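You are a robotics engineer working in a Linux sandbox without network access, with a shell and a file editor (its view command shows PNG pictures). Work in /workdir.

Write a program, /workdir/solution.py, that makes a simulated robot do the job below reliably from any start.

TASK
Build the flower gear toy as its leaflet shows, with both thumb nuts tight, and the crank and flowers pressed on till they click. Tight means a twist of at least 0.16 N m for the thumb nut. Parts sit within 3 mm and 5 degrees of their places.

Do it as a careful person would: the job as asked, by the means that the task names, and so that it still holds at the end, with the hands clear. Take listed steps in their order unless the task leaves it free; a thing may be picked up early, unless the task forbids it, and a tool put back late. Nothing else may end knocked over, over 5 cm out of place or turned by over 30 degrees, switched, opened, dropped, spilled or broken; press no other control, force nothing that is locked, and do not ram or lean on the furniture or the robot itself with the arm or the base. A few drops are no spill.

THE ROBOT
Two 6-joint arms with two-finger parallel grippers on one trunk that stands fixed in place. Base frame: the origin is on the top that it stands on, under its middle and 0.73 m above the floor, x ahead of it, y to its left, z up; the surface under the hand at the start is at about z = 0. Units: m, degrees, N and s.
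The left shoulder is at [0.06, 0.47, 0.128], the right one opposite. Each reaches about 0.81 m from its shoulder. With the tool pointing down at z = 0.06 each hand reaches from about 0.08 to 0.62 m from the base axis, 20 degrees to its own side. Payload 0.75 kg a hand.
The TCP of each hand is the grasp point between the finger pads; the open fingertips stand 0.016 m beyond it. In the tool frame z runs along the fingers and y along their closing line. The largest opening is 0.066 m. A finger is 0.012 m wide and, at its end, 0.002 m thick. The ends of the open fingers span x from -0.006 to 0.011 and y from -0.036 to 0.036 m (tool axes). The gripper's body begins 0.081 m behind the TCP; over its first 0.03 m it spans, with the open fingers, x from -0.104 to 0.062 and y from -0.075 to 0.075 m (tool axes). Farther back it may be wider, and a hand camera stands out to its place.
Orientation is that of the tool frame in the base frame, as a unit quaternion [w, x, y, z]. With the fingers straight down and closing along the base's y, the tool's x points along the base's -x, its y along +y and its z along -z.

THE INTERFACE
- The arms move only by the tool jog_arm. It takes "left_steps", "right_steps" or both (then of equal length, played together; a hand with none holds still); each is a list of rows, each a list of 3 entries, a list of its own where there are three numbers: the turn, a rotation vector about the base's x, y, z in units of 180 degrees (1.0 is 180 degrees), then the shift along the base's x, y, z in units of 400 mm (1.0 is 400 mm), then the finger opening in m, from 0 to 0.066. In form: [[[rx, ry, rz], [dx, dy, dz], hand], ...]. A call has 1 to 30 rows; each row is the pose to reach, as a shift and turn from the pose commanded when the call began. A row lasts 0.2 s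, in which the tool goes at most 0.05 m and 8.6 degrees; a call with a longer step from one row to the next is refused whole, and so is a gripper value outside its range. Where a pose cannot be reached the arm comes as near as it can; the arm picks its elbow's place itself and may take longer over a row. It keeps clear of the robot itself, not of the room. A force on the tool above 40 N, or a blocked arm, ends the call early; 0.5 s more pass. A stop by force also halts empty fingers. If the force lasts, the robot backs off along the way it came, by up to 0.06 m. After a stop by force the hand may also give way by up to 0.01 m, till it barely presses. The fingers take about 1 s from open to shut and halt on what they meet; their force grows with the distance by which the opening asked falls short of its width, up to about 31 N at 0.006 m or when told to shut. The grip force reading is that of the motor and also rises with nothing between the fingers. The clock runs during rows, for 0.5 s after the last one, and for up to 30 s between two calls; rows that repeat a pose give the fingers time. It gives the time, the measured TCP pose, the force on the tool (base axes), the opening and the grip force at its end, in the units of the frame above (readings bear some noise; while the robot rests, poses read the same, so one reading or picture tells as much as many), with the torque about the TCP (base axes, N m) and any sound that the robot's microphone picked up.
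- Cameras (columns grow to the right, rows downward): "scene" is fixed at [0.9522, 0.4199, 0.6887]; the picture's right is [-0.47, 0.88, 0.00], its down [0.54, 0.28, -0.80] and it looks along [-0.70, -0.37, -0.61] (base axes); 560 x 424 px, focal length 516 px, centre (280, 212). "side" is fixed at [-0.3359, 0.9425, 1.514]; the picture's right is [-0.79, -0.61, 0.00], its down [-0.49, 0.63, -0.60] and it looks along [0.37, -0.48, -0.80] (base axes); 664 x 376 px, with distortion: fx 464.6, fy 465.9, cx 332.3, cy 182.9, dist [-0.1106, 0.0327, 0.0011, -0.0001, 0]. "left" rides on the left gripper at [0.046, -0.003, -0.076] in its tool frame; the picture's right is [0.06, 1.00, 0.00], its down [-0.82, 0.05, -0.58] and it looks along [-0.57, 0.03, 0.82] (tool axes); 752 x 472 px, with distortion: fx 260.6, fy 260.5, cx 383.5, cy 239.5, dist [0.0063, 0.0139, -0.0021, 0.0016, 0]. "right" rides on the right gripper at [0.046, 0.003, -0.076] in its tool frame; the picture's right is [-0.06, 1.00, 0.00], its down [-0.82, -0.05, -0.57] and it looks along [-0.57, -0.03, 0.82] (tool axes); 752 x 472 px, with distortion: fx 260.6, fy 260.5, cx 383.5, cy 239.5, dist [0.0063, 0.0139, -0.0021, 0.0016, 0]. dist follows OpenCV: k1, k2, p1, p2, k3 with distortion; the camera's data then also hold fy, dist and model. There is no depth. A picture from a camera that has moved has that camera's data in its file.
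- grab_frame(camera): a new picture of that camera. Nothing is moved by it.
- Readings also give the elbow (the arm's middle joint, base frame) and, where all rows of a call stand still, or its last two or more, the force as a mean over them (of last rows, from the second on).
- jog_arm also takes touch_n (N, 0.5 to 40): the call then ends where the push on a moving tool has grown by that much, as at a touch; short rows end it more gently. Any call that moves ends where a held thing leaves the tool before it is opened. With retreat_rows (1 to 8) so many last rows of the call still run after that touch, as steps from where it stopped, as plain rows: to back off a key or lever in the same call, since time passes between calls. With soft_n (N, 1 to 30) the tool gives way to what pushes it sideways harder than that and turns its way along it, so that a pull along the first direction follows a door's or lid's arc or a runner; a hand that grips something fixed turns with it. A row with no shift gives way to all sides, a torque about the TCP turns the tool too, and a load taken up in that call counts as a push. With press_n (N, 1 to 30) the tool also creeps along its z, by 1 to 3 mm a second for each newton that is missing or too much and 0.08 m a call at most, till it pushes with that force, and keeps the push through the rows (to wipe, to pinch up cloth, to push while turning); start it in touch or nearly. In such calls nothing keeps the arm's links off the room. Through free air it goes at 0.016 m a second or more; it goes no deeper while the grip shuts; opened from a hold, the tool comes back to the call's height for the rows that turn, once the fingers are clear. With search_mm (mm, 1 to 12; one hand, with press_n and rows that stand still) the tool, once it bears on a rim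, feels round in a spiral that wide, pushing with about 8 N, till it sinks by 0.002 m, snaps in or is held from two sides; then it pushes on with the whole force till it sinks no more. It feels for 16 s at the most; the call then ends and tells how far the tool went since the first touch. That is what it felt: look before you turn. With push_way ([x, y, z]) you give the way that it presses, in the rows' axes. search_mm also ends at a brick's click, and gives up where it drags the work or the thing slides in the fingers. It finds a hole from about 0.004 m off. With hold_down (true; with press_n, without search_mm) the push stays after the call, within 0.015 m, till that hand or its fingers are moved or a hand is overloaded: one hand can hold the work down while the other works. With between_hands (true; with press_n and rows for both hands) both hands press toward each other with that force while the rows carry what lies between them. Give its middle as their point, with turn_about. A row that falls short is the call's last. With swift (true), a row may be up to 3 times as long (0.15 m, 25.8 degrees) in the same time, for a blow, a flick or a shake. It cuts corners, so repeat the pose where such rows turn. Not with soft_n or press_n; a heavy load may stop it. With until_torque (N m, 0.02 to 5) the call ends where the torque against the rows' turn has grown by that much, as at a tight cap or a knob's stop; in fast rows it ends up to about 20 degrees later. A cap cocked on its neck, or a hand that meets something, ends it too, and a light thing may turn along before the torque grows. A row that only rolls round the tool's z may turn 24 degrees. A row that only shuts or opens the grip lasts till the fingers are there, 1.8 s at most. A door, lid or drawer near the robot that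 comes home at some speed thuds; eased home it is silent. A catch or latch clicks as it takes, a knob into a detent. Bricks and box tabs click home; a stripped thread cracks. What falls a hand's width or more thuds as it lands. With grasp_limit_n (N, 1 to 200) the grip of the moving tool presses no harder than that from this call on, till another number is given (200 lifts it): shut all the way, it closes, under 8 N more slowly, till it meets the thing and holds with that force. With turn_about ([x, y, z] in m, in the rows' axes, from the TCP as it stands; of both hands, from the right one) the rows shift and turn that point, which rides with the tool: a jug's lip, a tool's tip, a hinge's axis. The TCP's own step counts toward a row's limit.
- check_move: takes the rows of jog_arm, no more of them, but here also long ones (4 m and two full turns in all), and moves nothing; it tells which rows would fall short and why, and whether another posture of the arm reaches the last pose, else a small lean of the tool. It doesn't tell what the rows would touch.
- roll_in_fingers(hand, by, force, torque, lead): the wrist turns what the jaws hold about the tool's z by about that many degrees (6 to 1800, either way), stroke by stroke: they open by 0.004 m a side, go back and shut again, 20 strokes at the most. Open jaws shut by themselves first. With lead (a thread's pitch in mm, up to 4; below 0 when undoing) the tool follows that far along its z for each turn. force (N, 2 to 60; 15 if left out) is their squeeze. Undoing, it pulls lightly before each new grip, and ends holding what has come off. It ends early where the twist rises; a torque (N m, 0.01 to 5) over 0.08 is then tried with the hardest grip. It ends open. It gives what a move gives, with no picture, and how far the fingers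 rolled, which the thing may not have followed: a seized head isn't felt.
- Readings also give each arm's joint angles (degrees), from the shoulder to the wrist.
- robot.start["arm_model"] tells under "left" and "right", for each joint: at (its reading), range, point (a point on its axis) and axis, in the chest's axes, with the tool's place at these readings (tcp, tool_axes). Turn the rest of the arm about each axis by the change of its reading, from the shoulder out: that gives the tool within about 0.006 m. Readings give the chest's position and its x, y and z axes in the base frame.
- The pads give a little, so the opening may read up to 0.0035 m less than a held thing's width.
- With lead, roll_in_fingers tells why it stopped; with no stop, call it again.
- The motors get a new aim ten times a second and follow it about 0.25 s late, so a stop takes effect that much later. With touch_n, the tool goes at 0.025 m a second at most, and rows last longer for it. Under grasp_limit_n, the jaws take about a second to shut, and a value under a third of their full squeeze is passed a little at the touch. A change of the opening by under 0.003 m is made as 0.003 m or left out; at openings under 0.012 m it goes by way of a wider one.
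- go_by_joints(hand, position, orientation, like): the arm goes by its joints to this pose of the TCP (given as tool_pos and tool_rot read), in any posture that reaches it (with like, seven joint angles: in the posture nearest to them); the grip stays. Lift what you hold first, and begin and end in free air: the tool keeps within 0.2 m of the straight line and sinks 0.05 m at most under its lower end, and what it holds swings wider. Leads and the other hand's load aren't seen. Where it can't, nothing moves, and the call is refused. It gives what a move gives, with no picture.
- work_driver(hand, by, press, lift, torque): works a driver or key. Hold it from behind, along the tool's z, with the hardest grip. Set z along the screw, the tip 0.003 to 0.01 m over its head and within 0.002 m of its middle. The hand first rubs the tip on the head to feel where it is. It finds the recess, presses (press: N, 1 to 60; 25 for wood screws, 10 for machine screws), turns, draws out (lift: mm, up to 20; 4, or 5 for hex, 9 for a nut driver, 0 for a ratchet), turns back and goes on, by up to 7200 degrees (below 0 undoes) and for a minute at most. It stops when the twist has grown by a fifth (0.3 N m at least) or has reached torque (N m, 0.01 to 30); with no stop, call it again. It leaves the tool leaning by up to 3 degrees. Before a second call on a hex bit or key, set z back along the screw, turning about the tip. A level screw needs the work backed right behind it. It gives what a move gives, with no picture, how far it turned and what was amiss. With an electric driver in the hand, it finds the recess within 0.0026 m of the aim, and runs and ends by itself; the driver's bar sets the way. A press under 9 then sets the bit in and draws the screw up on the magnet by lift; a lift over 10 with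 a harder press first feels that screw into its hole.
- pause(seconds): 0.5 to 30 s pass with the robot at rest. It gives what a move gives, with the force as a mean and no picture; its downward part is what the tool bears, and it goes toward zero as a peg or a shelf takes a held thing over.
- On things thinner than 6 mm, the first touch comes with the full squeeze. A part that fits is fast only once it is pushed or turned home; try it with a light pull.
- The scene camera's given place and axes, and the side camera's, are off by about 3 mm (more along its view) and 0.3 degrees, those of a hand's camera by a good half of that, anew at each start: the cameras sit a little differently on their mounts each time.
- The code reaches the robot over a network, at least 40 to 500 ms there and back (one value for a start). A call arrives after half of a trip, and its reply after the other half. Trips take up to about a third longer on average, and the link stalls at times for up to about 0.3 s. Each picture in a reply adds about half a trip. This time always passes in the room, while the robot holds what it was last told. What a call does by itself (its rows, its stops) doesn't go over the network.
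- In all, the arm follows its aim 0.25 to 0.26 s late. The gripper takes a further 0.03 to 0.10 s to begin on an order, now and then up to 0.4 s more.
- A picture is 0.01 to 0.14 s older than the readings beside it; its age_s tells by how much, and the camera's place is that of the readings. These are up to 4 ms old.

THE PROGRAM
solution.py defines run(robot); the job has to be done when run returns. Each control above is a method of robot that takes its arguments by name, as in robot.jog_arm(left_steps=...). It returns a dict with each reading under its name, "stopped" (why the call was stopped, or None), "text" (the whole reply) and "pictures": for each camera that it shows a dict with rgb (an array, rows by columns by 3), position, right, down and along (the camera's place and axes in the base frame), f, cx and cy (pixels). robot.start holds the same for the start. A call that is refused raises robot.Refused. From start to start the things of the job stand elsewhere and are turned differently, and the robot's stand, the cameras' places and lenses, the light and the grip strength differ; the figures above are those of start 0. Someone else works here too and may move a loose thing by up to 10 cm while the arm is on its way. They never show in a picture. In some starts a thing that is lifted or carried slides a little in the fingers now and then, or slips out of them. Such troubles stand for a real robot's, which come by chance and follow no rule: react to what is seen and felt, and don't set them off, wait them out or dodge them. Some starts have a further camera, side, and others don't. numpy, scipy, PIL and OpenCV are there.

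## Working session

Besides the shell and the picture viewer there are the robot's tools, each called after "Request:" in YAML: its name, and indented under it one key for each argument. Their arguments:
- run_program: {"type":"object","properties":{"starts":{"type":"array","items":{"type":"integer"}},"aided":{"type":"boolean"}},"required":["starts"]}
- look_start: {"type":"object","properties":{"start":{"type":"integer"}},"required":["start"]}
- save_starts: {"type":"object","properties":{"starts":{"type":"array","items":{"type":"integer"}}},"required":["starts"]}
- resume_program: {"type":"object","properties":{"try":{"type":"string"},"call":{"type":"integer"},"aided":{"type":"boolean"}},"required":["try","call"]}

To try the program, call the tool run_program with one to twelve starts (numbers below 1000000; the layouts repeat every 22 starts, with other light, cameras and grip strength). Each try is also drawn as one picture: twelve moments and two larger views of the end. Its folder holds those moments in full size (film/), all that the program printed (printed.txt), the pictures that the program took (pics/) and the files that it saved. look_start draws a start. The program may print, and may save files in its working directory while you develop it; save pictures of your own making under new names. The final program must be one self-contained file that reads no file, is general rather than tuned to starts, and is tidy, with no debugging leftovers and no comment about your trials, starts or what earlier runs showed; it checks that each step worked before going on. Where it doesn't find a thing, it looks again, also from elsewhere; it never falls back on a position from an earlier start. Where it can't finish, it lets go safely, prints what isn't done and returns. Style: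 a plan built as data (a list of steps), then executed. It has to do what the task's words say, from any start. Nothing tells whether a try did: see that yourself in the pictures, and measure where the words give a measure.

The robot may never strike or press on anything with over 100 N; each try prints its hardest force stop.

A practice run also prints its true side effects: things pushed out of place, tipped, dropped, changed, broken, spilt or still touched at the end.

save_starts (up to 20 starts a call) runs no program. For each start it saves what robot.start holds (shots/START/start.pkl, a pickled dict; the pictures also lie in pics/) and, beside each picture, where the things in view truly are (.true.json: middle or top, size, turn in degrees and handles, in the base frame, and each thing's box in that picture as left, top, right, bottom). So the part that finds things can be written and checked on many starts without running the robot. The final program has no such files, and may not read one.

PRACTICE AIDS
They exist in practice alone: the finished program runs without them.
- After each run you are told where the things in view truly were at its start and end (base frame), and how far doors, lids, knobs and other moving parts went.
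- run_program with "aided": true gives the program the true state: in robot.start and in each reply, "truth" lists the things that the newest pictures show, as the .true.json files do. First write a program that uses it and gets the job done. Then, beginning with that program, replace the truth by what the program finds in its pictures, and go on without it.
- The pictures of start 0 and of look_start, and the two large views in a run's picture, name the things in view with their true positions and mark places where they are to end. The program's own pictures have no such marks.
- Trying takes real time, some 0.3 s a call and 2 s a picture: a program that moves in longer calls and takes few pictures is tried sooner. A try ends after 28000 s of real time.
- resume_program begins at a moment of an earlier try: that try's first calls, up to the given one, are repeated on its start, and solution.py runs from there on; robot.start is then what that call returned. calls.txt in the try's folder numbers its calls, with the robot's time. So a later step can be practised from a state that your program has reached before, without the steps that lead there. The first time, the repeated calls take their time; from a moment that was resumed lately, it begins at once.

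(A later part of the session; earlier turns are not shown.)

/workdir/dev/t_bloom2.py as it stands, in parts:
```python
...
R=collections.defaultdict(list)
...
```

View /workdir/runs/050_start172/film.png

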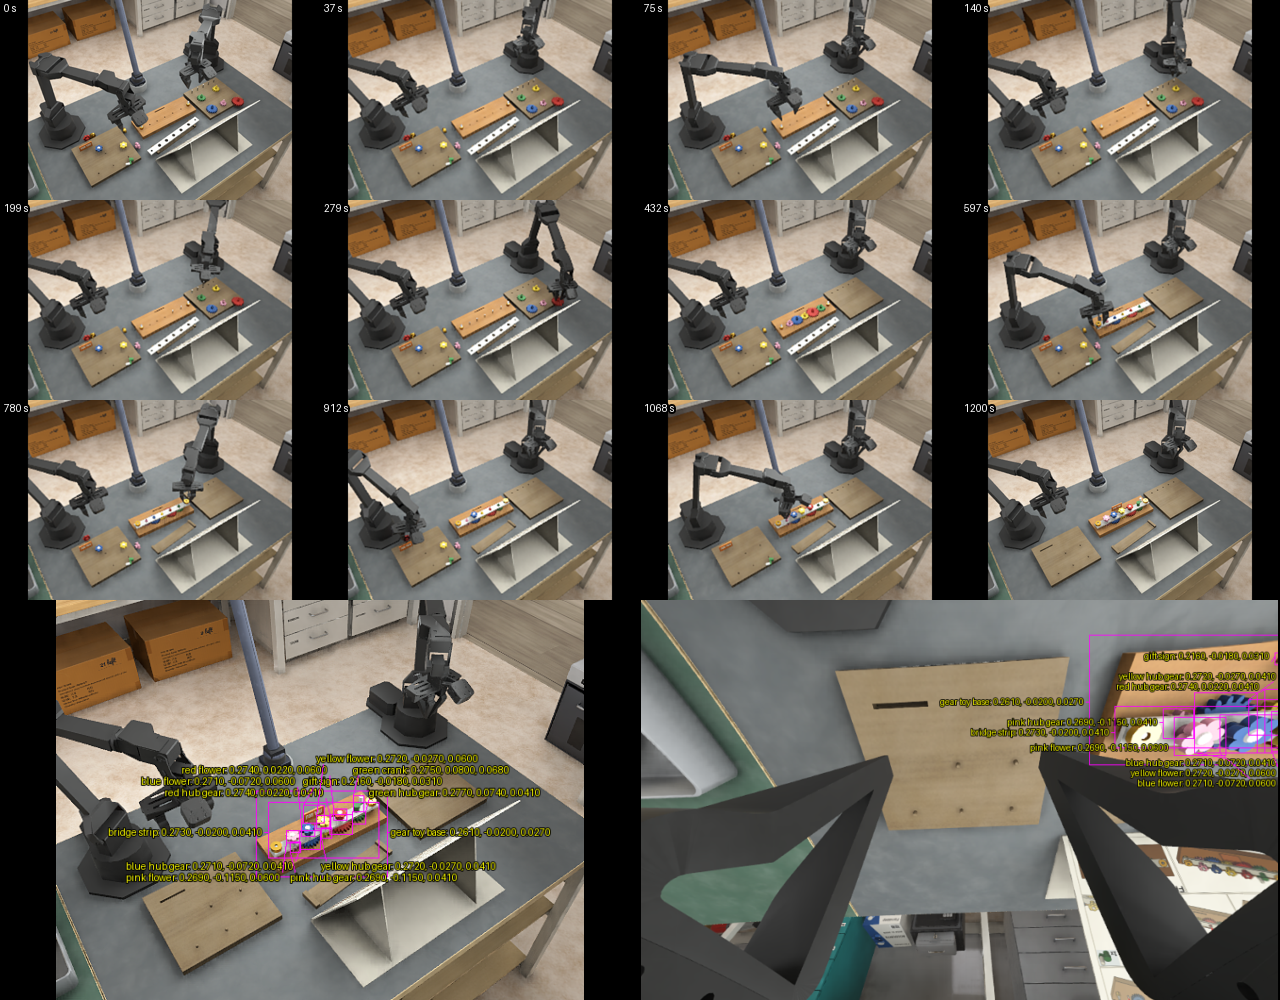

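View /workdir/runs/050_start166/film.png

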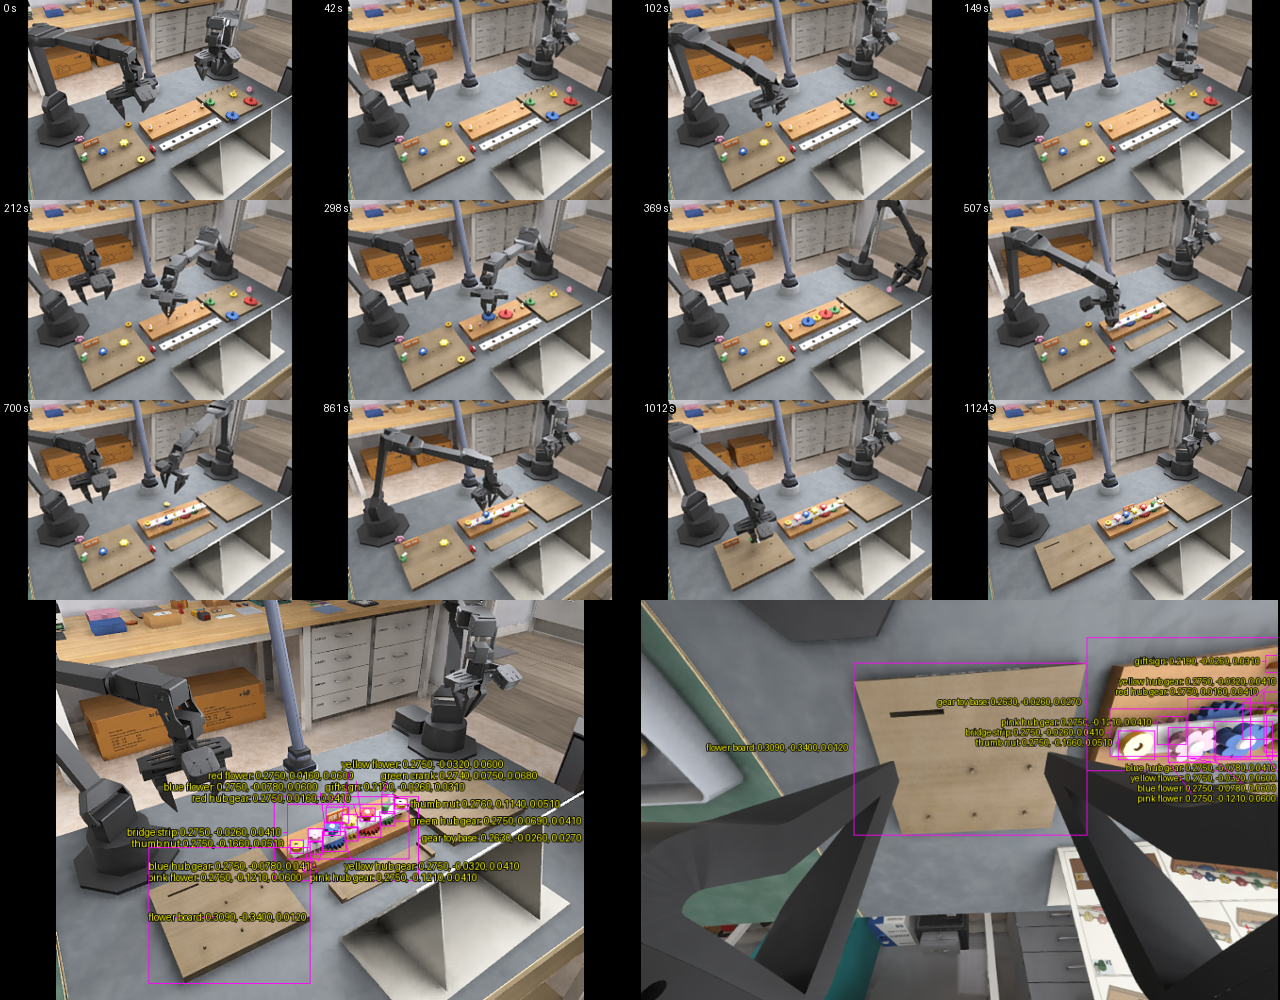

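View /workdir/runs/050_start167/film.png

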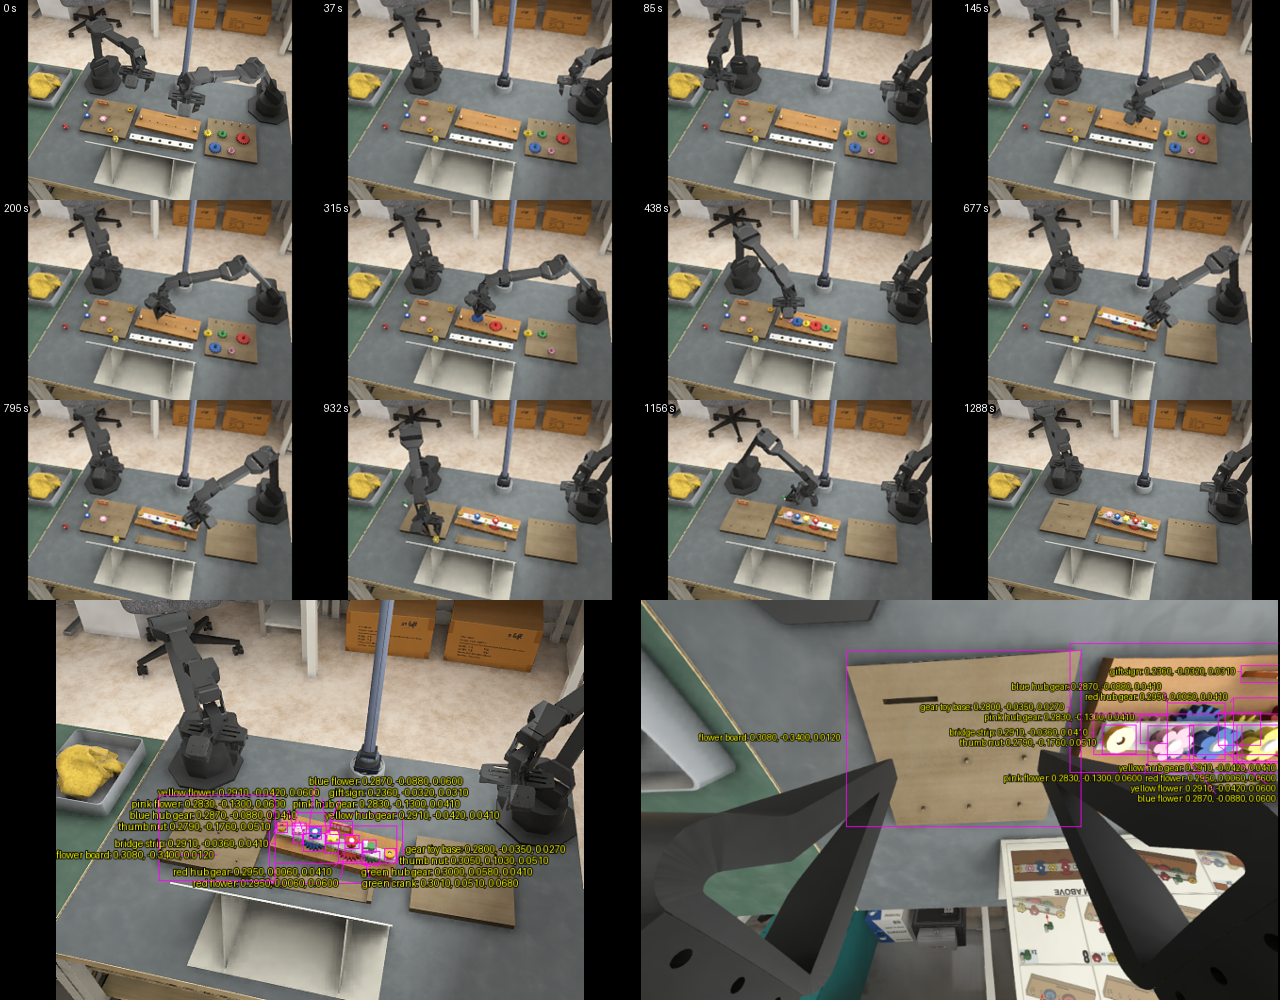

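```bash
cd /workdir; python3 - <<'E'
import numpy as np
# base(x,y,yaw); gears g,r,y,b,p; strip(x,y,yaw); sign(x,y,yaw); crank(x,y,yaw); flowers r,y,b,p; nuts
D={161:[(276,-33,-87),[(283,61),(286,10),(288,-39),(291,-84),(293,-127)],(288,-32,-87),(233,-35,-87),(281,67,107),[(286,10),(288,-39),(291,-84),(293,-127)],[(281,108),(296,-172)]],
162:[(267,-40,-92),[(282,53),(281,1),(278,-47),(277,-93),(275,-135)],(279,-41,-92),(223,-39,-93),(278,58,134),[(281,1),(278,-47),(277,-93),(275,-135)],[(285,99),(273,-181)]],
163:[(261,-41,-96),[(282,51),(277,0),(272,-49),(268,-94),(264,-137)],(273,-42,-95),(217,-37,-96),(281,57,97),[(277,0),(272,-49),(268,-94),(264,-137)],[(287,97),(259,-182)]],
164:[(263,-39,-94),[(281,54),(278,2),(274,-46),(272,-92),(269,-134)],(275,-40,-94),(219,-36,-94),(280,60,99),[(278,2),(274,-46),(272,-92),(269,-134)],[(284,100),(266,-180)]],
165:[(268,-21,-87),[(274,74),(277,22),(280,-26),(282,-72),(285,-114)],(280,-20,-87),(224,-23,-86),(272,80,106),[(277,22),(280,-26),(282,-72),(285,-114)],[(272,120),(288,-160)]],
166:[(263,-26,-90),[(275,69),(275,16),(275,-32),(275,-78),(275,-121)],(275,-26,-90),(219,-26,-90),(274,75,102),[(275,16),(275,-32),(275,-78),(275,-121)],[(276,114),(275,-166)]],
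167:[(280,-35,-95),[(300,58),(295,6),(291,-42),(287,-88),(283,-130)],(291,-36,-95),(236,-32,-96),(301,51,-77),[(295,6),(291,-42),(287,-88),(283,-130)],[(305,103),(279,-176)]],
168:[(269,-23,-90),[(281,71),(280,19),(280,-30),(280,-76),(280,-118)],(280,-24,-90),(224,-24,-91),(279,77,103),[(280,19),(280,-30),(280,-76),(280,-118)],[(281,117),(280,-164)]],
169:[(262,30,-88),[(270,125),(272,73),(274,25),(275,-21),(277,-64)],(273,31,-88),(217,29,-88),(275,129,47),[(272,73),(274,25),(275,-21),(277,-64)],[(269,171),(278,-109)]],
170:[(273,-5,-89),[(283,89),(284,38),(285,-11),(285,-57),(285,-99)],(285,-4,-89),(229,-5,-89),(282,95,103),[(284,38),(285,-11),(285,-57),(285,-99)],[(283,135),(286,-145)]],
171:[(279,-20,-92),[(295,75),(293,22),(291,-27),(289,-72),(288,-115)],(292,-20,-92),(235,-19,-92),(301,76,14),[(293,22),(291,-27),(289,-72),(288,-115)],[(296,120),(287,-160)]],
172:[(261,-20,-92),[(277,74),(274,22),(272,-27),(271,-72),(269,-115)],(273,-20,-92),(216,-18,-92),(275,80,102),[(274,22),(272,-27),(271,-72),(269,-115)],[]]}
U=[-94.2,-42.6,6,51.6,94.2]
for s,(b,g,st,sg,c,f,n) in D.items():
    a=np.radians(b[2]); R=np.array([[np.cos(a),-np.sin(a)],[np.sin(a),np.cos(a)]]); W=lambda u,v:np.array(b[:2])+R@(u,v)
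    e=lambda p,u,v:np.linalg.norm(np.array(p[:2])-W(u,v))
    hub=np.array(c[:2])-6.2*np.array([np.cos(np.radians(c[2])),np.sin(np.radians(c[2]))])
    print(s,'gears %.1f flowers %.1f crank %.1f strip %.1f/%d sign %.1f/%d nuts %s'%(max(e(p,u,12) for p,u in zip(g,U)),max(e(p,u,12) for p,u in zip(f,U[1:])),e(hub,U[0],12),e(st,0,12),st[2]-b[2],e(sg,0,-44),sg[2]-b[2],[round(float(e(p,u,12)),1) for p,u in zip(n,(-140,140))]))
E
ls runs/050_start172/pics/*.png runs/050_start172/pics/*.jpg 2>/dev/null | tail -14; ls runs/050_start172/pics | wc -l
```

```text
161 gears 0.7 flowers 0.7 crank 0.7 strip 0.4/0 sign 1.0/0 nuts [0.7, 0.7]
162 gears 1.3 flowers 1.3 crank 0.2 strip 0.6/0 sign 0.5/-1 nuts [1.2, 1.3]
163 gears 1.4 flowers 1.4 crank 1.2 strip 0.3/1 sign 0.6/0 nuts [0.6, 0.9]
164 gears 0.9 flowers 0.9 crank 0.6 strip 0.2/0 sign 0.1/0 nuts [0.8, 0.9]
165 gears 1.1 flowers 0.8 crank 1.4 strip 0.4/0 sign 0.3/1 nuts [0.9, 0.7]
166 gears 0.8 flowers 0.8 crank 0.8 strip 0.0/0 sign 0.0/0 nuts [1.0, 0.0]
167 gears 0.8 flowers 0.8 crank 0.9 strip 1.0/0 sign 0.9/-1 nuts [0.9, 0.9]
168 gears 1.7 flowers 1.7 crank 0.7 strip 1.4/0 sign 1.4/-1 nuts [0.0, 1.4]
169 gears 0.8 flowers 0.8 crank 0.1 strip 1.2/0 sign 1.2/0 nuts [0.7, 1.0]
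170 gears 1.6 flowers 1.6 crank 0.4 strip 0.8/0 sign 0.8/0 nuts [0.5, 1.5]
171 gears 1.5 flowers 0.6 crank 1.0 strip 1.1/0 sign 0.5/0 nuts [0.5, 1.0]
172 gears 1.0 flowers 1.0 crank 0.2 strip 0.4/0 sign 1.1/0 nuts []
runs/050_start172/pics/665_right.png
runs/050_start172/pics/667_right.png
runs/050_start172/pics/673_right.png
runs/050_start172/pics/675_right.png
runs/050_start172/pics/678_right.png
runs/050_start172/pics/683_right.png
runs/050_start172/pics/689_left.png
runs/050_start172/pics/701_right.png
runs/050_start172/pics/706_right.png
runs/050_start172/pics/708_right.png
runs/050_start172/pics/715_right.png
runs/050_start172/pics/717_right.png
runs/050_start172/pics/719_right.png
runs/050_start172/pics/722_right.png
326
```

```bash
cd /workdir; python3 - <<'E'
import cv2,numpy as np
P='runs/050_start172/pics/'
ims=[cv2.imread(P+n) for n in ('715_right.png','717_right.png','719_right.png','722_right.png')]
cv2.imwrite('tmp/a.png',np.vstack([np.hstack(ims[:2]),np.hstack(ims[2:])]))
E
cmp solution.py runs/050_start172/solution.py && echo same
```

```text
same
```

View /workdir/tmp/a.png

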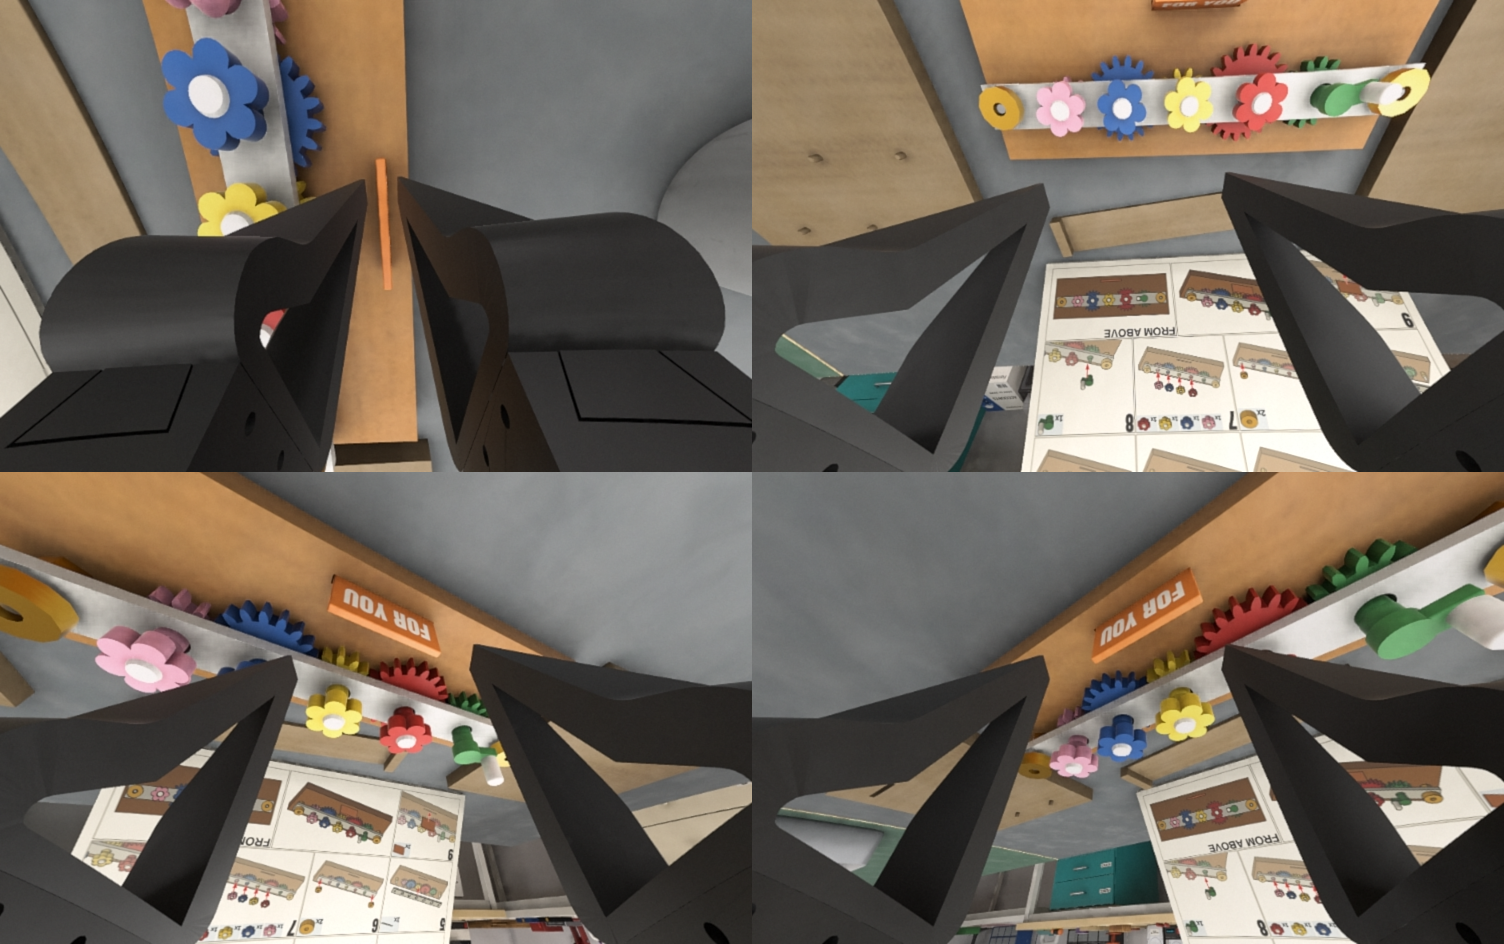

